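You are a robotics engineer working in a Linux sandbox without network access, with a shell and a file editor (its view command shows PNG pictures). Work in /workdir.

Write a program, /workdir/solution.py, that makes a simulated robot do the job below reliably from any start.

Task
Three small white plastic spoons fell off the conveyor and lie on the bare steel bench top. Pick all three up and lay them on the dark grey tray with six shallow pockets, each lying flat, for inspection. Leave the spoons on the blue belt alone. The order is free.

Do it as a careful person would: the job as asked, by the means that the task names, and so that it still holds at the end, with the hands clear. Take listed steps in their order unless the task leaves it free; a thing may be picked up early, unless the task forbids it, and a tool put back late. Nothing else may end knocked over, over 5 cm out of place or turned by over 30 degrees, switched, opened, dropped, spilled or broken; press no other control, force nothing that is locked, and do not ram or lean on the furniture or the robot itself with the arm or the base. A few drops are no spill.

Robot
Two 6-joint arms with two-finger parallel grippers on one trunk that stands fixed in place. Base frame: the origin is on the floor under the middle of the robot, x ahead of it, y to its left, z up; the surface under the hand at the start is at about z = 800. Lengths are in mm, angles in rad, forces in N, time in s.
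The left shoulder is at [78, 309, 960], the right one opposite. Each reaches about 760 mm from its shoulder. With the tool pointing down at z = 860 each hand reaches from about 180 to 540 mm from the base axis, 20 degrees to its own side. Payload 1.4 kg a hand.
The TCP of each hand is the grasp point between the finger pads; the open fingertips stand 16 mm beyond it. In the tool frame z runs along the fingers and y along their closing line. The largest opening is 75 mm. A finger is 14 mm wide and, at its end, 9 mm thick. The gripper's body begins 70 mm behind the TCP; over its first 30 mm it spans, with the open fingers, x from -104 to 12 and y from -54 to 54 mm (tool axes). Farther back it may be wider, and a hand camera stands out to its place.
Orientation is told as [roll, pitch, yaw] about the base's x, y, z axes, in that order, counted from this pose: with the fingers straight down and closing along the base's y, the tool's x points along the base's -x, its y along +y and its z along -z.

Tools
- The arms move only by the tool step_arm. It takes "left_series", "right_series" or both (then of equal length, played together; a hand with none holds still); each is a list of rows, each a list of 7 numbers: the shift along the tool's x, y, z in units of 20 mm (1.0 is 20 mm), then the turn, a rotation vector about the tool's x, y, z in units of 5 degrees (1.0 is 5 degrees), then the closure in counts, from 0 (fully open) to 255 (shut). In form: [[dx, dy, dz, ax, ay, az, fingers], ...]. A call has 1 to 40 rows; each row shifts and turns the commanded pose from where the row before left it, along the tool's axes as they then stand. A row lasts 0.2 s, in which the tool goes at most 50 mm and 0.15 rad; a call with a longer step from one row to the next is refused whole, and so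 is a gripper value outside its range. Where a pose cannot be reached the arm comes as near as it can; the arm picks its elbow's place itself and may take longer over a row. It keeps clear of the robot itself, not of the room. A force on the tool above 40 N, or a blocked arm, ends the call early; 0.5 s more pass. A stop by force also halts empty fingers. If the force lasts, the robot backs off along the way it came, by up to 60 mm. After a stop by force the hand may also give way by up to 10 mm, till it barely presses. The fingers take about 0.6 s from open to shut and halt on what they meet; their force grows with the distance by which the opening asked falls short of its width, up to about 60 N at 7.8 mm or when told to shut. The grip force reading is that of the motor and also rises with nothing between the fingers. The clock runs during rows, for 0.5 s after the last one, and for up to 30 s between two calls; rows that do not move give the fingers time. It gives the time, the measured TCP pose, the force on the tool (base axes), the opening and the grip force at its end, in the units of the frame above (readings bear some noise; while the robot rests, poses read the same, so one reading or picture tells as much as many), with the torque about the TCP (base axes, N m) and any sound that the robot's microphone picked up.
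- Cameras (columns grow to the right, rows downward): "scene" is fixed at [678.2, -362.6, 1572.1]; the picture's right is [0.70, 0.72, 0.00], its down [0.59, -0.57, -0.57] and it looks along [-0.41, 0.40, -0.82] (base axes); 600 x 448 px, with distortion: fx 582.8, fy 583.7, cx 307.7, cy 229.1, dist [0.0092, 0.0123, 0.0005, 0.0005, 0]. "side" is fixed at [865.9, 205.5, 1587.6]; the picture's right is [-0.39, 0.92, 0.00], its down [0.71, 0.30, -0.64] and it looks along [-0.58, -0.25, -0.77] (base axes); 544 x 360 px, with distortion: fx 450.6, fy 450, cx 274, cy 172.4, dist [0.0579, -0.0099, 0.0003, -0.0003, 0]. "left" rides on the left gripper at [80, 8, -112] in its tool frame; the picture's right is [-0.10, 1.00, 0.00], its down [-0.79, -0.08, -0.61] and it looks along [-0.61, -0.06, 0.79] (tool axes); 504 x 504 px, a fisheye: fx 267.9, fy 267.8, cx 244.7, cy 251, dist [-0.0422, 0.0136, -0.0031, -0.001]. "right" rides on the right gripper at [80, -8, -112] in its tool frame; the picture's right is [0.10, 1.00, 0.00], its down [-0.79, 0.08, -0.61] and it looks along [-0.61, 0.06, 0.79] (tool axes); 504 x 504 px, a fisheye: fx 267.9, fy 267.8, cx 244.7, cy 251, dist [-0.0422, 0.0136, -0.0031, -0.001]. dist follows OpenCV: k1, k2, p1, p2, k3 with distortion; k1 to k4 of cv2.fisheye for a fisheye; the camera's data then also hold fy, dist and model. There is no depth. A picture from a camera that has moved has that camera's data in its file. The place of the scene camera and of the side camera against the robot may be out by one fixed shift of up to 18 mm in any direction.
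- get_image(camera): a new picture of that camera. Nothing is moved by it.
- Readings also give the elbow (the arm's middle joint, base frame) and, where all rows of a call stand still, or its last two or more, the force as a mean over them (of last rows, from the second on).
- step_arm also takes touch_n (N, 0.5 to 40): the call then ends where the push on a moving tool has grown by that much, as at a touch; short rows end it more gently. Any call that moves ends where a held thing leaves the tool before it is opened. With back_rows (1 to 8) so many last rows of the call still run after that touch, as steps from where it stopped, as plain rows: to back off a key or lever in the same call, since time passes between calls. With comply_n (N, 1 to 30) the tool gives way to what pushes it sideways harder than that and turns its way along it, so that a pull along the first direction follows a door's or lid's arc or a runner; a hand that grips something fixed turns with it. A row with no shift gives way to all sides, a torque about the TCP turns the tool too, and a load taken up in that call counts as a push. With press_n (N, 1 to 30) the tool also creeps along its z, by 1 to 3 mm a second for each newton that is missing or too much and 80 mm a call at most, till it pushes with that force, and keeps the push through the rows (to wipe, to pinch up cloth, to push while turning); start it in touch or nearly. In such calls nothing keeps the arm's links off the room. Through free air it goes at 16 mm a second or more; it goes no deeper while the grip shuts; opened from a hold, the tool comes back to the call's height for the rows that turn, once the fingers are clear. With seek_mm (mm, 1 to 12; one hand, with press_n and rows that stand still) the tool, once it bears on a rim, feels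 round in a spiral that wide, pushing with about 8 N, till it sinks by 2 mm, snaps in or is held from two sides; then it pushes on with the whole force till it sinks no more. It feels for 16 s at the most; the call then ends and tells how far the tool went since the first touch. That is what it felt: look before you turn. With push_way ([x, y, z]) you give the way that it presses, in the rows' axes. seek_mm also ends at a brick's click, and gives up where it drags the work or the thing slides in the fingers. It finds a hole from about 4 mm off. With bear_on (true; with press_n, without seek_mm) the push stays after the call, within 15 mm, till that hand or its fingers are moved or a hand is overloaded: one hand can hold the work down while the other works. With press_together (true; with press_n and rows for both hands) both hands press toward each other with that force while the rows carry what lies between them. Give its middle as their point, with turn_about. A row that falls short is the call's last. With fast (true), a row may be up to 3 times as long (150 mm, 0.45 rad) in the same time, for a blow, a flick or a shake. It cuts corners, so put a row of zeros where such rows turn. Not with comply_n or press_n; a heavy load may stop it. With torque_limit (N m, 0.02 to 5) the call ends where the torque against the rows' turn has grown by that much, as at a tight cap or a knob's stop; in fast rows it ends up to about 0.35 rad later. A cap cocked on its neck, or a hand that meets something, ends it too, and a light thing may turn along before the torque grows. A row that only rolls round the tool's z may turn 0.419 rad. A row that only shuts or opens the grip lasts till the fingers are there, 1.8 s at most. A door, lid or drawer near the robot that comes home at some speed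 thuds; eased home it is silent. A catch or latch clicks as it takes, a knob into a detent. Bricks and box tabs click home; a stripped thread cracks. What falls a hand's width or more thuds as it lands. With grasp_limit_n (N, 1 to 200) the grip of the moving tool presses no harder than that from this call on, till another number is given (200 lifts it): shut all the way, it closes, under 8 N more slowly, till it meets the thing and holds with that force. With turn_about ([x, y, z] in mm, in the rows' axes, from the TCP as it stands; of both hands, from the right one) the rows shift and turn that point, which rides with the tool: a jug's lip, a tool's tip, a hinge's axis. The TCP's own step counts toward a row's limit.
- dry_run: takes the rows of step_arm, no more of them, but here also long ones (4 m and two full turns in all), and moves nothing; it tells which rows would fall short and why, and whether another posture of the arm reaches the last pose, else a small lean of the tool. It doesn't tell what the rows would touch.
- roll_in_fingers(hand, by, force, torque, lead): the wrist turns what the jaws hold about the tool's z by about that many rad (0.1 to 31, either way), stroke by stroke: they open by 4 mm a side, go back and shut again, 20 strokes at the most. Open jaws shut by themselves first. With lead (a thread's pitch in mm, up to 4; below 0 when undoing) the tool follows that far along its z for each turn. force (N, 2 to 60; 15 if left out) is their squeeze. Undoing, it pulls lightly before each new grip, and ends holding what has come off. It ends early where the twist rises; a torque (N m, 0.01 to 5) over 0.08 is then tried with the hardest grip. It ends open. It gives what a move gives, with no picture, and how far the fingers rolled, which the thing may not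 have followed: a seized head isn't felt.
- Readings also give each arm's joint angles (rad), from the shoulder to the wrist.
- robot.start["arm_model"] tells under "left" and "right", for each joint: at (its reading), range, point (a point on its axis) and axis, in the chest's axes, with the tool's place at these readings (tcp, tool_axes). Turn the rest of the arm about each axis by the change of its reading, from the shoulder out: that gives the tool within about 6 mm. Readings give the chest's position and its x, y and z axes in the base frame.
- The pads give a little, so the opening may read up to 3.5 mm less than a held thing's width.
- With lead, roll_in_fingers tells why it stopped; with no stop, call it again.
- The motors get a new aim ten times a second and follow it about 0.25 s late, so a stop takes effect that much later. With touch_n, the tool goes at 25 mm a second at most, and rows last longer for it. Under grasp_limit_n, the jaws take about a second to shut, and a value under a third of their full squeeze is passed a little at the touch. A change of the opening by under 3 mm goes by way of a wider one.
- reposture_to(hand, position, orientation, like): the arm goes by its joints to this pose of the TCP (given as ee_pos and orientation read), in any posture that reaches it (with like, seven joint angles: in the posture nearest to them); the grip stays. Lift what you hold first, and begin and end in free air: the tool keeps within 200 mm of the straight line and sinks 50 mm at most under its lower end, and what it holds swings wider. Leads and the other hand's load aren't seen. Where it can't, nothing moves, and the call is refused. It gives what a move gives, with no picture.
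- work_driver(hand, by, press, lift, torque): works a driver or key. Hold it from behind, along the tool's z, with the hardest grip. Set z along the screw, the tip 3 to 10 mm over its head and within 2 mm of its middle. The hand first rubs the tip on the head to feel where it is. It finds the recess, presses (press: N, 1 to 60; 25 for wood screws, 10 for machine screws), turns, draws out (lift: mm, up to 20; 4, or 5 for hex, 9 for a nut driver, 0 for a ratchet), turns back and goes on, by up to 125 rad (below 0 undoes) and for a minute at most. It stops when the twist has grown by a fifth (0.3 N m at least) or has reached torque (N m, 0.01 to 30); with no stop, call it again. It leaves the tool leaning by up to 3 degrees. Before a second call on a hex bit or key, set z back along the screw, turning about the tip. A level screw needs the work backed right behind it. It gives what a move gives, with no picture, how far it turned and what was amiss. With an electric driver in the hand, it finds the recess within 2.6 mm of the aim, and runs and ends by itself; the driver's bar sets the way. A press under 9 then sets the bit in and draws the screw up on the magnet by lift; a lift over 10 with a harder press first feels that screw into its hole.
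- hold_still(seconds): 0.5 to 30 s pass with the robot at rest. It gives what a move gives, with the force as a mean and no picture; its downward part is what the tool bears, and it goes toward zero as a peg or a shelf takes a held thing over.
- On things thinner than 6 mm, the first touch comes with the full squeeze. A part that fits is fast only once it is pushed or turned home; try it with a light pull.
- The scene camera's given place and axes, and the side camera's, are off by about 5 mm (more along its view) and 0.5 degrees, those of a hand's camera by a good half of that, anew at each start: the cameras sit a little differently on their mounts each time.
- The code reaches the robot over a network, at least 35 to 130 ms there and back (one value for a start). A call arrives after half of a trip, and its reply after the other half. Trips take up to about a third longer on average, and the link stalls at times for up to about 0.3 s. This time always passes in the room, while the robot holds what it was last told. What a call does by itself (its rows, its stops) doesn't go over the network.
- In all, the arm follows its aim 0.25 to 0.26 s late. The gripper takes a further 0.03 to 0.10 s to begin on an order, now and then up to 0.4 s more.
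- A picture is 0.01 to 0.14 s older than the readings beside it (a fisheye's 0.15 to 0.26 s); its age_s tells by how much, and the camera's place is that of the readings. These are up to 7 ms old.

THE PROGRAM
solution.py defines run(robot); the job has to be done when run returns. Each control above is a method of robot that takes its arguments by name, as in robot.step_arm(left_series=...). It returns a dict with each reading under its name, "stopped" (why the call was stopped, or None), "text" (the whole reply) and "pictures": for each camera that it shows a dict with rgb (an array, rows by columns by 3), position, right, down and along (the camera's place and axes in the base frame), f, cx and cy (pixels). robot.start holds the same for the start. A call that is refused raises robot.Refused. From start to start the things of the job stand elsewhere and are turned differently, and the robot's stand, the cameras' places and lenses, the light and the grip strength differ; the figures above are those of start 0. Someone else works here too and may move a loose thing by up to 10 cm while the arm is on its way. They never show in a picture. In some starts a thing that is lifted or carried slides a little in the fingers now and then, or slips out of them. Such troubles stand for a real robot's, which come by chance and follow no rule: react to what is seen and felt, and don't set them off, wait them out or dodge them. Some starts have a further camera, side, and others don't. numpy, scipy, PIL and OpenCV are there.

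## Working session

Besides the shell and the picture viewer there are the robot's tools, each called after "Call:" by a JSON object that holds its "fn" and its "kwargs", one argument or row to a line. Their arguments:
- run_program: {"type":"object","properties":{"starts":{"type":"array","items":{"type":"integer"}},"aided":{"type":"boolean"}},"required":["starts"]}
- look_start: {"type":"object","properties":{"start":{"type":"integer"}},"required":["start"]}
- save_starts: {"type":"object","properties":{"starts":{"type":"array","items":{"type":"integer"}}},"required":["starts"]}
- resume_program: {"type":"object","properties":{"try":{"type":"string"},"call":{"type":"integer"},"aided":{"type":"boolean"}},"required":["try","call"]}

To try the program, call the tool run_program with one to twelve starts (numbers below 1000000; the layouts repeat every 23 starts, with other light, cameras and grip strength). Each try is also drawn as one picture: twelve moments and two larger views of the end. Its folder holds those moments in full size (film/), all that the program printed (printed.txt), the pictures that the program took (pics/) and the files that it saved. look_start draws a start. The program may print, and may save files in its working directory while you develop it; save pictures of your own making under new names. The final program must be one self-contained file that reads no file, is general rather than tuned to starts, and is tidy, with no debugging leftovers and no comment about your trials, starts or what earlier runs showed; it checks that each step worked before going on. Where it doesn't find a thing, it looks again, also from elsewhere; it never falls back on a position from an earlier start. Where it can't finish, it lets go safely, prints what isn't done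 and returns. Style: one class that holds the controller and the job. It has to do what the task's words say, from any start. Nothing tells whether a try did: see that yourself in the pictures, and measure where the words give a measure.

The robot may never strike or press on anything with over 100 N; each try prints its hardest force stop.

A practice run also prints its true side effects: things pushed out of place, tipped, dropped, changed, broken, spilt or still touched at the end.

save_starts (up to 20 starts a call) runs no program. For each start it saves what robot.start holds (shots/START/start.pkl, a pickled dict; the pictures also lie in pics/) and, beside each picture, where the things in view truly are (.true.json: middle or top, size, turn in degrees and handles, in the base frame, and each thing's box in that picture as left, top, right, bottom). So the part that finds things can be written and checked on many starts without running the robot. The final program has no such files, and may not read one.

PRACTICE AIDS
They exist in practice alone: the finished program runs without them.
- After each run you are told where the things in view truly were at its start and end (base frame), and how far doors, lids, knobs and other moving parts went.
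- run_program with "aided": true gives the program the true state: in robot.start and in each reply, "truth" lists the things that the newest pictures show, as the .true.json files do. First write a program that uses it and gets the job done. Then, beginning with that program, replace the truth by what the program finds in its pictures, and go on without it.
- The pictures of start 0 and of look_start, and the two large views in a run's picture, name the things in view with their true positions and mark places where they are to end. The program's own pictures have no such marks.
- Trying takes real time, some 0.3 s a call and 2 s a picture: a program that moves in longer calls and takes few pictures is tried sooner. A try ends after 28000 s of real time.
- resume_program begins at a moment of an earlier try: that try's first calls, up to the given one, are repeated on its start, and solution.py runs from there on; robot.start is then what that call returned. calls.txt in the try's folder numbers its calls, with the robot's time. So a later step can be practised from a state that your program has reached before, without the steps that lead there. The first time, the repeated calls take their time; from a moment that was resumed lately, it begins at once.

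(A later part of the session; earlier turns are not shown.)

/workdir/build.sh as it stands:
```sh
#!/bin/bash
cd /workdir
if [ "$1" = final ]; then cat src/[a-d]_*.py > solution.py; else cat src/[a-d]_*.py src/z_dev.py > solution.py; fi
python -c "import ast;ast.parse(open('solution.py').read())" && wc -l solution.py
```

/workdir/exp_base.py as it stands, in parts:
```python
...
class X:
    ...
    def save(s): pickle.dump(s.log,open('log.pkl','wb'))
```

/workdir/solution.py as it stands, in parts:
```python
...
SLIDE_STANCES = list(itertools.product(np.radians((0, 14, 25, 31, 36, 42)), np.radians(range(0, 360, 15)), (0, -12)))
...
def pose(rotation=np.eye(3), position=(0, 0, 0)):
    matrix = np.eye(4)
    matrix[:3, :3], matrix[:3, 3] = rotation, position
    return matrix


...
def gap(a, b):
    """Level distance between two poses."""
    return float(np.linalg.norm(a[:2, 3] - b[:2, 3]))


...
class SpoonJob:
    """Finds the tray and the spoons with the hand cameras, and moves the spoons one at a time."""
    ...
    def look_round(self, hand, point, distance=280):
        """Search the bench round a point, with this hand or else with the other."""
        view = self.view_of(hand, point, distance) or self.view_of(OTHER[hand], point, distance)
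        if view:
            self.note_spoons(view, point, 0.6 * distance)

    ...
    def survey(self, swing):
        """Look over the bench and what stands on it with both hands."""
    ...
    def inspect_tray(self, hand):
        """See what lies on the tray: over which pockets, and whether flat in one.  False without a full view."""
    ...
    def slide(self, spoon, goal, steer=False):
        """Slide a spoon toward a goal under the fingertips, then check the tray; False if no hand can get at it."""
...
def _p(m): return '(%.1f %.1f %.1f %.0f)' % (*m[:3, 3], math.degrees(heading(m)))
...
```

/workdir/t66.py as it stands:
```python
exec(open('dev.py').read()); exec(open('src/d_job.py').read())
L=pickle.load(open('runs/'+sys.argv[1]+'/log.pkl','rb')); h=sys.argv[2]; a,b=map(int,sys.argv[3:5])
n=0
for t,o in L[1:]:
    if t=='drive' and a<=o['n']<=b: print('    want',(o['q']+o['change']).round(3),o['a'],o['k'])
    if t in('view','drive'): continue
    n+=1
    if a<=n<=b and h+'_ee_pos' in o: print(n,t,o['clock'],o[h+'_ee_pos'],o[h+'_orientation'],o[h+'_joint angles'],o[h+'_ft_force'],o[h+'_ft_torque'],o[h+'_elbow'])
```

```bash
cd /workdir; cat > tr4.sh <<'E'
#!/bin/bash
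for r in "$@"; do echo == $r; awk '/\] slide_grip/,/\] slide /{if(/touch_down/)print} /DROPPED|\] plan|\] slide|\] pick none|STOP|BUMP|PRESS|FAILED/' runs/$r/trace.txt | sed -E 's/ cpu[0-9.]+//; s/ 805.5//g; s/\([0-9. -]+\)0.3[0-9]\/[0-9]F? ?//g; s/\.[0-9]([ )])/\1/g; s/ t[0-9]+\]/]/; s/(drive|play) PRESS/P/' | cut -c1-110; done
E
chmod +x tr4.sh; ./tr4.sh 044_start319 044_start20 044_start16
```

```text
== 044_start319
[45-45] slide_grip left heading -22 lean 42 clear 46
[56-62] touch_down h 4 [-1  0.  -4.7] [1 5 0.1] deg F [-1.3, 1.0, 1.2]
[62-63] P still True at (573 123 825 -24) lean 49 F [-1.4, -0.7, 3.6]
[63-64] P True at (669 122 822 -24) F [-10.1, 2.0, 3.3]
[64-65] P True at (680 122 821 -23) F [-9.3, 2.1, 3.8]
[65-66] P True at (679 120 822 -24) F [4.0, -0.3, 4.1]
[45-75] slide True (576 121 -158) -> (671 124 -157)
DROPPED (569 128 -156)0.70/0 (340 -289 145)0.67/0 (474 -200 -22)0.80/0 
[78-78] slide_grip left heading -21 lean 42 clear 49
[90-96] touch_down h 4 [-0  0 -4.4] [2 7 0.1] deg F [-4.5, 0.8, 1.5]
[96-97] P still True at (574 124 824 -22) lean 51 F [-3.0, 0.5, 3.5]
[97-98] P True at (670 124 821 -22) F [-9.0, 2.3, 2.4]
[98-99] P True at (679 124 821 -22) F [-15.3, 4.5, 4.5]
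[99-100] P True at (679 121 821 -22) F [0.6, 1.1, 4.3]
[78-105] slide True (575 124 -157) -> (672 128 -156)
DROPPED (570 129 -154)0.68/0 (340 -289 145)0.67/0 (474 -200 -22)0.80/0 
[109-109] slide_grip left heading -19 lean 42 clear 51
[133-140] touch_down h 4 [-0  0 -4.3] [2 7 0.1] deg F [-4.1, 1.4, 1.7]
[140-141] P still True at (577 126 824 -20) lean 52 F [0.2, -0.1, 2.3]
[141-142] P True at (672 128 821 -20) F [-9.7, 2.2, 3.6]
[142-143] P True at (679 124 821 -20) F [-9.1, 2.3, 4.9]
[109-149] slide True (578 127 -154) -> (672 129 -154)
DROPPED (569 129 -149)0.69/0 (340 -289 145)0.67/0 (474 -200 -22)0.80/0 
[152-152] plan left (569 129 -149) turned 180 lean 30 cost 2.08
[207-207] plan right (474 -200 -22) turned -0 lean 20 cost 1.17
[240-240] plan right (340 -289 145) turned 180 lean 0 cost 0.27
== 044_start20
[46-46] slide_grip left heading -23 lean 42 clear 47
[58-65] touch_down h 2 [ 0  1 -2.9] [1 3 0.1] deg F [3.3, -1.0, -0.1]
[65-66] P still True at (569 122 823 -19) lean 48 F [-0.6, -0.7, 2.8]
[66-67] P True at (667 130 819 -19) F [-12.9, 2.5, 3.9]
[67-68] P True at (681 131 819 -18) F [-10.7, 3.0, 1.8]
[68-69] P True at (680 129 819 -19) F [3.6, 0.0, 4.4]
[46-75] slide True (570 124 -154) -> (671 125 -158)
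DROPPED (568 127 -154)0.75/0 (339 -288 146)0.67/0 (474 -200 -22)0.71/0
[81-81] slide_grip left heading -19 lean 42 clear 49
[90-97] touch_down h 1 [-0.  -1 -1.8] [ 2  7 -0.1] deg F [-4.8, 2.1, 0.6]
[97-98] P still True at (570 126 823 -17) lean 52 F [-3.8, 0.8, 3.5]
[98-99] P True at (667 130 818 -17) F [-8.4, 1.0, 3.7]
[99-100] P True at (673 131 819 -17) F [-2.4, -0.2, 1.4]
[81-110] slide True (569 125 -152) -> (672 127 -154)
DROPPED (568 131 -151)0.73/0 (339 -288 146)0.67/0 (474 -200 -22)0.71/0
[115-115] slide_grip left heading -16 lean 42 clear 53
[126-133] touch_down h 2 [-0 -0 -2.1] [2 6 0.6] deg F [-1.0, 0.1, 1.0]
[133-134] P still True at (571 131 823 -16) lean 51 F [-3.8, 0.2, 4.5]
[134-135] P True at (668 133 818 -15) F [-10.3, 2.5, 3.4]
[135-136] P True at (677 133 818 -16) F [-9.7, 2.0, 3.9]
[115-141] slide True (569 131 -150) -> (673 131 -151)
DROPPED (568 134 -148)0.73/0 (339 -288 146)0.67/0 (474 -200 -22)0.71/0
[144-144] plan left (568 134 -148) turned 180 lean 30 cost 2.01
   STOP 186 stopped in row 5 (left hand): the held thing left the tool; the commanded pose is now the measured
[185-186] go FAILED left (403 58 854 -2) [-80 -37  -3.9] [  0   0 -16.7] deg
[199-199] plan right (474 -200 -22) turned -0 lean 20 cost 1.19
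[244-244] plan right (339 -288 146) turned 180 lean 0 cost 0.27
[283-283] plan none
[287-287] slide_grip left heading -107 lean 0 clear 60
[296-304] touch_down h 3 [ 0 -0.  -3.6] [1 2 0.2] deg F [1.4, -0.9, 0.2]
[304-305] P still True at (493 145 824 -109) lean 3 F [0.8, -0.5, 5.0]
[305-306] P True at (471 144 824 -110) F [7.3, -1.4, 5.5]
[306-307] P True at (442 147 823 -109) F [-1.5, 1.2, 4.2]
[287-312] slide True (492 145 176) -> (445 145 178)
[316-316] plan left (431 152 -180) turned 180 lean 0 cost 0.15 STUB
[334-335] P still True at (452 150 817 -1) lean 2 F [0.9, -0.1, 7.7]
[335-336] P still True at (454 151 817 -1) lean 2 F [0.3, 0.2, 11.7]
== 044_start16
[43-43] slide_grip left heading 2 lean 31 clear 155
[43-52] slide True (530 224 17) -> (622 170 17)
DROPPED (333 -135 134)0.74/0 (428 -294 -113)0.71/0 (459 206 15)0.80/0
[58-58] slide_grip left heading 15 lean 42 clear 160
[67-76] touch_down h 1 [-0  0 -2.3] [6 4 1.5] deg F [-2.6, 2.1, -0.1]
[76-77] P still True at (444 201 822 14) lean 46 F [-2.1, 0.5, 4.6]
   STOP 78 stopped in row 17 (left hand): the force on the tool passed its limit at 40 N (the readings are fro
[78-78] bumped BUMP [1.6, -0.8, -0.2] [0.04, 0.05, -0.04]
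[77-78] P False at (490 194 817 14) F [1.6, -0.8, -0.2]
[58-83] slide True (459 208 16) -> (682 170 15)
DROPPED (333 -135 134)0.74/0 (428 -294 -113)0.71/0 (459 208 16)0.46/0
[86-86] slide_grip left heading 16 lean 42 clear 159
[96-102] touch_down h 1 [ 0 -1.  -1.9] [4 4.  1.1] deg F [-1.0, 0.3, 0.1]
[102-103] P still True at (453 192 823 16) lean 46 F [-2.8, 0.1, 4.1]
[103-105] P True at (673 158 816 16) F [-11.1, 2.6, 2.9]
[105-106] P True at (676 158 816 16) F [-9.1, 0.8, 3.3]
[86-111] slide True (466 198 18) -> (682 170 16)
DROPPED (333 -135 134)0.74/0 (428 -294 -113)0.71/0 (484 193 6)0.73/0
[115-115] plan left (484 193 6) turned -0 lean 30 cost 2.48
[157-157] plan right (333 -135 134) turned 180 lean 0 cost 0.65
[196-196] plan right (428 -294 -113) turned 180 lean 7 cost 0.70
```

```bash
cd /workdir; ls runs/044_start319/film runs/044_start16/film runs/044_start20/film; grep -n "PRESS" runs/044_start319/trace.txt runs/044_start20/trace.txt runs/044_start16/trace.txt | cut -d' ' -f1,2 | tr '\n' ' ' | sed 's/runs\/044_start//g; s/\/trace.txt//g'; python t66.py 044_start16 left 74 80;  python t66.py 044_start319 left 56 66
```

```text
runs/044_start16/film:
00_0s.png
01_21s.png
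02_39s.png
03_52s.png
04_114s.png
05_155s.png
06_184s.png
07_235s.png
08_278s.png
09_309s.png
10_366s.png
11_409s.png

runs/044_start20/film:
00_0s.png
01_24s.png
02_43s.png
03_112s.png
04_136s.png
05_185s.png
06_233s.png
07_296s.png
08_349s.png
09_431s.png
10_511s.png
11_598s.png

runs/044_start319/film:
00_0s.png
01_19s.png
02_36s.png
03_85s.png
04_117s.png
05_144s.png
06_180s.png
07_214s.png
08_258s.png
09_325s.png
10_388s.png
11_460s.png
319:31:[62-63 t129 319:32:[63-64 t135 319:33:[64-65 t136 319:34:[65-66 t137 319:49:[96-97 t193 319:50:[97-98 t199 319:51:[98-99 t200 319:52:[99-100 t202 319:72:[140-141 t268 319:73:[141-142 t273 319:74:[142-143 t275 20:32:[65-66 t130 20:33:[66-67 t136 20:34:[67-68 t138 20:35:[68-69 t139 20:49:[97-98 t192 20:50:[98-99 t198 20:51:[99-100 t199 20:66:[133-134 t257 20:67:[134-135 t263 20:68:[135-136 t264 20:144:[304-305 t507 20:145:[305-306 t511 20:146:[306-307 t513 20:158:[334-335 t558 20:159:[335-336 t564 16:41:[76-77 t168 16:44:[77-78 t172 16:58:[102-103 t226 16:59:[103-105 t239 16:60:[105-106 t240 74 step_arm 164.5 [442.8, 197.9, 825.3] [-0.175, -0.79, 0.373] [0.349, 0.279, 0.0, 2.37, -0.255, 1.908, 0.515] [-0.2, -1.9, 1.6] [0.07, 0.11, 0.0] [146.6, 267.4, 1212.7]
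    want [ 0.347  0.279  2.369 -0.252  1.906  0.51 ] () {'pace': 6.0}
75 step_arm 165.4 [443.2, 199.2, 824.9] [-0.175, -0.784, 0.367] [0.34, 0.279, 0.0, 2.367, -0.248, 1.897, 0.508] [-3.5, 0.3, -0.2] [-0.01, -0.06, 0.07] [148.4, 268.2, 1215.5]
    want [ 0.345  0.279  2.365 -0.244  1.901  0.51 ] () {'pace': 6.0}
76 step_arm 166.2 [444.0, 197.8, 826.2] [-0.171, -0.787, 0.365] [0.346, 0.279, 0.0, 2.361, -0.243, 1.902, 0.508] [-2.6, 2.1, -0.1] [-0.04, 0.0, 0.0] [148.4, 268.2, 1215.5]
    want [ 0.342  0.279  2.362 -0.238  1.902  0.508] () {'pace': 6.0}
77 step_arm 168.0 [447.3, 197.0, 824.6] [-0.182, -0.796, 0.374] [0.344, 0.293, 0.0, 2.361, -0.271, 1.902, 0.508] [-2.1, 0.5, 4.6] [0.03, 0.08, 0.01] [150.5, 265.6, 1211.7]
78 step_arm 172.0 [494.0, 189.3, 819.5] [-0.131, -0.775, 0.332] [0.326, 0.452, 0.0, 2.121, -0.155, 1.897, 0.478] [1.6, -0.8, -0.2] [0.04, 0.05, -0.04] [188.4, 256.7, 1195.9]
    want [0.261 1.022 1.083 0.262 1.846 0.445] () {'pace': 4.0, 'press_n': 2.0, 'push_way': [0.6964596558935294, 0.12306735359392983, 0.7071114273874295]}
79 step_arm 173.9 [494.1, 190.2, 896.3] [-0.134, -0.773, 0.337] [0.323, 0.278, 0.0, 1.998, 0.14, 1.894, 0.482] [-2.0, 1.1, -3.4] [-0.04, -0.12, 0.02] [148.9, 272.5, 1214.8]
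    want [0.326 0.273 1.999 0.144 1.898 0.48 ] (15.0,) {}
80 step_arm 176.6 [466.8, -81.4, 921.8] [0.018, -0.712, -0.768] [0.756, 0.67, 0.0, 1.278, 0.482, 1.581, -0.009] [-8.7, 8.2, -1.4] [-0.05, -0.07, 0.14] [194.4, 172.6, 1166.4]
    want [ 0.757  0.676  1.263  0.488  1.58  -0.008] (30.0,) {}
56 step_arm 119.0 [572.6, 135.6, 829.2] [0.039, -0.714, -0.423] [0.305, 0.712, 0.0, 1.595, 0.12, 1.531, -0.089] [-1.7, 0.7, 1.3] [0.06, -0.04, -0.01] [242.9, 241.4, 1158.5]
57 step_arm 120.4 [573.5, 135.9, 824.3] [0.037, -0.738, -0.415] [0.304, 0.712, 0.0, 1.634, 0.058, 1.532, -0.082] [0.1, -0.3, 2.1] [0.03, 0.02, -0.04] [242.9, 241.4, 1158.5]
    want [ 0.305  0.712  1.63   0.053  1.536 -0.081] () {'pace': 6.0}
58 step_arm 122.1 [574.1, 133.5, 819.2] [0.044, -0.771, -0.419] [0.309, 0.714, 0.0, 1.674, -0.017, 1.538, -0.079] [-4.4, 2.2, 2.8] [-0.03, -0.05, -0.04] [242.5, 238.4, 1159.4]
    want [ 0.306  0.712  1.669 -0.006  1.538 -0.081] () {'pace': 6.0}
59 step_arm 123.7 [577.0, 135.8, 818.3] [0.056, -0.796, -0.426] [0.305, 0.712, 0.0, 1.698, -0.066, 1.539, -0.086] [3.3, -1.9, 1.6] [0.07, 0.11, 0.07] [244.9, 241.6, 1160.6]
    want [ 0.306  0.714  1.703 -0.066  1.54  -0.081] () {'pace': 6.0}
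60 step_arm 125.2 [577.0, 133.5, 817.7] [0.056, -0.808, -0.424] [0.309, 0.712, 0.0, 1.707, -0.087, 1.545, -0.079] [2.3, -0.8, 2.1] [0.07, 0.04, -0.04] [241.2, 241.9, 1160.2]
    want [ 0.307  0.712  1.708 -0.074  1.539 -0.083] () {'pace': 6.0}
61 step_arm 126.0 [577.5, 134.9, 817.9] [0.051, -0.812, -0.426] [0.304, 0.712, 0.0, 1.71, -0.093, 1.534, -0.084] [2.5, -2.1, 1.9] [-0.02, -0.05, 0.09] [243.8, 242.2, 1160.3]
    want [ 0.306  0.712  1.707 -0.074  1.541 -0.081] () {'pace': 6.0}
62 step_arm 127.1 [577.0, 135.2, 818.0] [0.05, -0.803, -0.424] [0.305, 0.712, 0.0, 1.703, -0.079, 1.536, -0.082] [-1.3, 1.0, 1.2] [-0.01, -0.05, 0.06] [243.8, 242.2, 1160.3]
    want [ 0.304  0.712  1.705 -0.085  1.534 -0.084] () {'pace': 6.0}
63 step_arm 129.0 [579.7, 133.9, 817.0] [0.05, -0.815, -0.426] [0.304, 0.721, 0.0, 1.703, -0.098, 1.534, -0.082] [-1.4, -0.7, 3.6] [0.04, 0.1, 0.06] [244.7, 243.4, 1156.5]
64 step_arm 134.8 [675.0, 134.3, 812.5] [0.037, -0.787, -0.417] [0.25, 1.098, 0.0, 0.984, 0.276, 1.489, -0.117] [-10.1, 2.0, 3.3] [-0.03, 0.02, 0.02] [306.0, 235.6, 1079.7]
    want [ 0.249  1.115  0.948  0.266  1.491 -0.12 ] () {'pace': 4.0, 'press_n': 2.0, 'push_way': [0.7434725398525062, -0.008670384528499706, 0.6687615584116064]}
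65 step_arm 136.1 [686.0, 134.9, 812.0] [0.052, -0.819, -0.426] [0.246, 1.126, 0.0, 0.946, 0.251, 1.492, -0.122] [-9.3, 2.1, 3.8] [-0.05, 0.02, -0.02] [314.7, 232.6, 1074.1]
    want [ 0.249  1.121  0.953  0.256  1.491 -0.12 ] () {'pace': 4.0, 'press_n': 2.0, 'push_way': [0.7434725398525062, -0.008670384528499706, 0.6687615584116064]}
66 step_arm 137.4 [685.3, 132.4, 812.4] [0.052, -0.824, -0.43] [0.25, 1.121, 0.0, 0.958, 0.239, 1.491, -0.122] [4.0, -0.3, 4.1] [-0.04, 0.09, -0.07] [310.1, 237.8, 1074.1]
    want [ 0.249  1.121  0.953  0.255  1.491 -0.12 ] () {'pace': 4.0, 'press_n': 2.0, 'push_way': [0.7434725398525062, -0.008670384528499706, 0.6687615584116064]}
```

```bash
cd /workdir; python - <<'E'
from PIL import Image
a=Image.open('runs/044_start20/film/04_136s.png'); b=Image.open('runs/044_start319/film/04_117s.png'); print(a.size)
c=Image.new('RGB',(a.width*2,a.height)); c.paste(a,(0,0)); c.paste(b,(a.width,0)); c=c.resize((int(c.width*1.4),int(c.height*1.4)),Image.LANCZOS); c.save('v/a.png')
E
```

```text
(640, 400)
```

View /workdir/v/a.png

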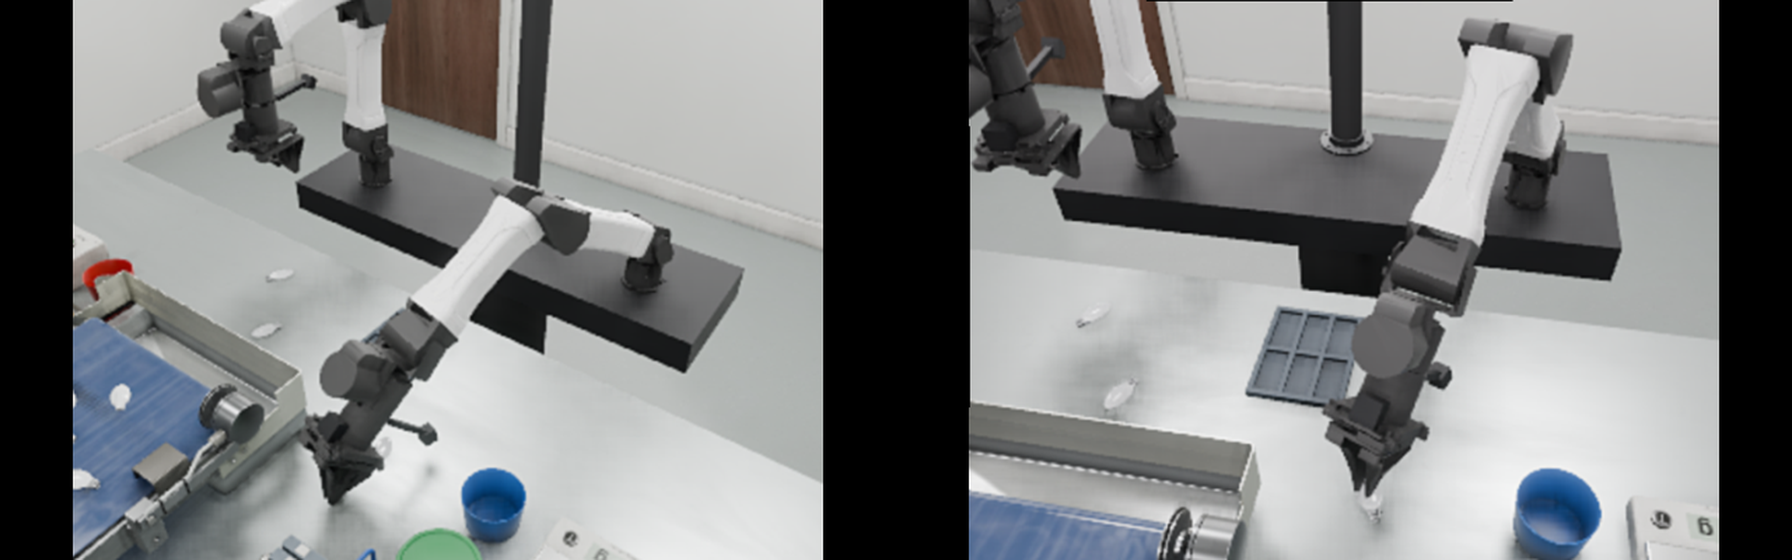

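```bash
cd /workdir; cat > harness_pull.py <<'E'


# ======== practice harness: pull the farthest spoon in with strongly leaning fingers
_ALL = list(SLIDE_STANCES)
def _work(j):
    j.survey(0.0); j.checked = j.inspect_tray('right')
    for lean in (42, 42, 36):
        SLIDE_STANCES[:] = [s for s in _ALL if abs(math.degrees(s[0]) - lean) < 1]
        c = [s for s in j.loose if s.score > 0.45 and s.pose[1, 3] > 60]
        if not c: break
        spoon = max(c, key=lambda s: s.pose[0, 3])
        j.look_round('left', spoon.pose[:2, 3], 225)
        start = spoon.pose; goal = pose(position=(-35, 8, 0)) @ start
        j.slide(spoon, goal); j.look_round('left', (start + goal)[:2, 3] / 2, 225)
        now = min((s for s in j.loose if s.score > 0.4), key=lambda s: gap(s.pose, goal) + 100 * (s is spoon and gap(s.pose, start) > 1e-3 and s.score == 0))
        print('DROPPED lean', lean, 'from', _p(start), 'moved', (now.pose - start)[:2, 3].round())
SpoonJob.work = _work
E
./build.sh && cat harness_pull.py >> solution.py
```

```text
1406 solution.py
```

Call:
{"fn": "run_program", "kwargs": {
  "starts": [319,20,16,0],
  "aided": true
}}

```text
start 319: the program ran to its end; ended at 130 s after 63 calls; force stops 0; side effects: none; picture: runs/045_start319/film.png
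truly, at the start (base frame, mm): plastic spoon middle [573.0, 139.0, 803.0], turned -156.0 degrees; sample tray middle [386.0, 27.0, 805.0], turned 179.0 degrees; plastic spoon middle [486.0, -189.0, 803.0], turned -20.0 degrees; plastic spoon middle [364.0, -284.0, 803.0], turned 148.0 degrees; tare key middle [562.0, 439.0, 836.0], slid to -0.0 (shut 0.0, open 2.0); sample cup middle [575.0, 332.0, 828.0], turned -90.0 degrees; bench scale middle [630.0, 482.0, 821.0], turned -90.0 degrees; batch card middle [580.0, 657.0, 801.0], turned -86.0 degrees; catch tray middle [654.0, -171.0, 825.0], turned -90.0 degrees; measuring wheel middle [715.0, -6.0, 932.0], turned to -0.0 degrees (shut 0.0, open 360.0); tub lid middle [700.0, 337.0, 856.0], turned -90.0 degrees
truly, at the end (base frame, mm): plastic spoon middle [642.0, 123.0, 803.0], turned -152.0 degrees; sample tray middle [386.0, 27.0, 805.0], turned 179.0 degrees; plastic spoon middle [486.0, -189.0, 803.0], turned -20.0 degrees; plastic spoon middle [364.0, -284.0, 803.0], turned 148.0 degrees; tare key middle [562.0, 439.0, 836.0], slid to -0.0 (shut 0.0, open 2.0); sample cup middle [575.0, 332.0, 828.0], turned -90.0 degrees; scrap cup middle [575.0, -485.0, 828.0], turned -90.0 degrees; start button middle [572.0, -605.0, 874.0], slid to -0.0 (shut 0.0, open 4.0); bench scale middle [630.0, 482.0, 821.0], turned -90.0 degrees
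truly, parts that move: tare key slides from 0 (shut) to 2 (open) mm: -0 at the start, -0 to -0 on the way, -0 at the end; measuring wheel turns from 0 (shut) to 360 (open) degrees: -0 at the start, -0 to -0 on the way, -0 at the end; start button slides from 0 (shut) to 4 (open) mm: -0 at the start, -0 to -0 on the way, -0 at the end; encoder arm turns from 0 (shut) to 100 (open) degrees: -0 at the start, -0 to -0 on the way, -0 at the end
Not done: 0 of 3 spoons lie on the tray, 0 of them flat in a pocket.

start 20: the program ran to its end; ended at 265 s after 141 calls; force stops 0; side effects: none; picture: runs/045_start20/film.png
truly, at the start (base frame, mm): plastic spoon middle [573.0, 139.0, 803.0], turned -156.0 degrees; sample tray middle [386.0, 27.0, 805.0], turned 179.0 degrees; plastic spoon middle [486.0, -189.0, 803.0], turned -20.0 degrees; plastic spoon middle [364.0, -284.0, 803.0], turned 148.0 degrees; tare key middle [562.0, 439.0, 836.0], slid to -0.0 (shut 0.0, open 2.0); sample cup middle [575.0, 332.0, 828.0], turned -90.0 degrees; bench scale middle [630.0, 482.0, 821.0], turned -90.0 degrees; catch tray middle [654.0, -171.0, 825.0], turned -90.0 degrees; batch card middle [580.0, 657.0, 801.0], turned -86.0 degrees
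truly, at the end (base frame, mm): plastic spoon middle [566.0, 129.0, 803.0], turned -172.0 degrees; sample tray middle [386.0, 27.0, 805.0], turned 179.0 degrees; plastic spoon middle [486.0, -189.0, 803.0], turned -20.0 degrees; plastic spoon middle [364.0, -284.0, 803.0], turned 148.0 degrees; tare key middle [562.0, 439.0, 836.0], slid to -0.0 (shut 0.0, open 2.0); sample cup middle [575.0, 332.0, 828.0], turned -90.0 degrees; scrap cup middle [575.0, -485.0, 828.0], turned -90.0 degrees; start button middle [572.0, -605.0, 874.0], slid to -0.0 (shut 0.0, open 4.0); bench scale middle [630.0, 482.0, 821.0], turned -90.0 degrees
truly, parts that move: tare key slides from 0 (shut) to 2 (open) mm: -0 at the start, -0 to -0 on the way, -0 at the end; start button slides from 0 (shut) to 4 (open) mm: -0 at the start, -0 to -0 on the way, -0 at the end; encoder arm turns from 0 (shut) to 100 (open) degrees: -0 at the start, -0 to -0 on the way, -0 at the end; measuring wheel turns from 0 (shut) to 360 (open) degrees: -0 at the start, -0 to -0 on the way, -0 at the end
Not done: 0 of 3 spoons lie on the tray, 0 of them flat in a pocket.

start 16: the program ran to its end; ended at 280 s after 146 calls; force stops 1, the hardest at 40 N; side effects: none; picture: runs/045_start16/film.png
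truly, at the start (base frame, mm): plastic spoon middle [527.0, 224.0, 803.0], turned 16.0 degrees; sample tray middle [503.0, -108.0, 805.0], turned 6.0 degrees; plastic spoon middle [431.0, -288.0, 803.0], turned -114.0 degrees; plastic spoon middle [338.0, -137.0, 803.0], turned 134.0 degrees; tare key middle [587.0, 407.0, 836.0], slid to -0.0 (shut 0.0, open 2.0); sample cup middle [600.0, 300.0, 828.0], turned -90.0 degrees; bench scale middle [655.0, 450.0, 821.0], turned -90.0 degrees; batch card middle [605.0, 625.0, 801.0], turned -86.0 degrees; scrap cup middle [625.0, -485.0, 828.0], turned -90.0 degrees; catch tray middle [704.0, -171.0, 825.0], turned -90.0 degrees
truly, at the end (base frame, mm): plastic spoon middle [483.0, 203.0, 803.0], turned -29.0 degrees; sample tray middle [503.0, -108.0, 805.0], turned 6.0 degrees; plastic spoon middle [431.0, -288.0, 803.0], turned -114.0 degrees; plastic spoon middle [338.0, -137.0, 803.0], turned 134.0 degrees; tare key middle [587.0, 407.0, 836.0], slid to -0.0 (shut 0.0, open 2.0); sample cup middle [600.0, 300.0, 828.0], turned -90.0 degrees; scrap cup middle [625.0, -485.0, 828.0], turned -90.0 degrees
truly, parts that move: tare key slides from 0 (shut) to 2 (open) mm: -0 at the start, -0 to -0 on the way, -0 at the end; encoder arm turns from 0 (shut) to 100 (open) degrees: -0 at the start, -0 to -0 on the way, -0 at the end; measuring wheel turns from 0 (shut) to 360 (open) degrees: -0 at the start, -0 to -0 on the way, -0 at the end; start button slides from 0 (shut) to 4 (open) mm: -0 at the start, -0 to -0 on the way, -0 at the end
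Not done: 0 of 3 spoons lie on the tray, 0 of them flat in a pocket.

start 0: the program ran to its end; ended at 89 s after 46 calls; force stops 0; side effects: none; picture: runs/045_start0/film.png
truly, at the start (base frame, mm): plastic spoon middle [538.0, 152.0, 803.0], turned -21.0 degrees; sample tray middle [432.0, -23.0, 805.0], turned -85.0 degrees; plastic spoon middle [382.0, -265.0, 803.0], turned 163.0 degrees; plastic spoon middle [392.0, -158.0, 803.0], turned 15.0 degrees; tare key middle [533.0, 407.0, 836.0], slid to -0.0 (shut 0.0, open 2.0); sample cup middle [546.0, 300.0, 828.0], turned -90.0 degrees; bench scale middle [601.0, 450.0, 821.0], turned -90.0 degrees; batch card middle [551.0, 625.0, 801.0], turned -86.0 degrees; catch tray middle [704.0, -171.0, 825.0], turned -90.0 degrees; tub lid middle [671.0, 305.0, 856.0], turned -90.0 degrees; scrap cup middle [625.0, -485.0, 828.0], turned -90.0 degrees; batch tub middle [671.0, 305.0, 829.0], turned -90.0 degrees
truly, at the end (base frame, mm): plastic spoon middle [538.0, 152.0, 803.0], turned -21.0 degrees; sample tray middle [432.0, -23.0, 805.0], turned -85.0 degrees; plastic spoon middle [382.0, -265.0, 803.0], turned 163.0 degrees; plastic spoon middle [392.0, -158.0, 803.0], turned 15.0 degrees; tare key middle [533.0, 407.0, 836.0], slid to -0.0 (shut 0.0, open 2.0); sample cup middle [546.0, 300.0, 828.0], turned -90.0 degrees; bench scale middle [601.0, 450.0, 821.0], turned -90.0 degrees; scrap cup middle [625.0, -485.0, 828.0], turned -90.0 degrees
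truly, parts that move: tare key slides from 0 (shut) to 2 (open) mm: -0 at the start, -0 to -0 on the way, -0 at the end; encoder arm turns from 0 (shut) to 100 (open) degrees: -0 at the start, -0 to -0 on the way, -0 at the end; measuring wheel turns from 0 (shut) to 360 (open) degrees: -0 at the start, -0 to -0 on the way, -0 at the end; start button slides from 0 (shut) to 4 (open) mm: -0 at the start, -0 to -0 on the way, -0 at the end
Not done: 0 of 3 spoons lie on the tray, 0 of them flat in a pocket.
```

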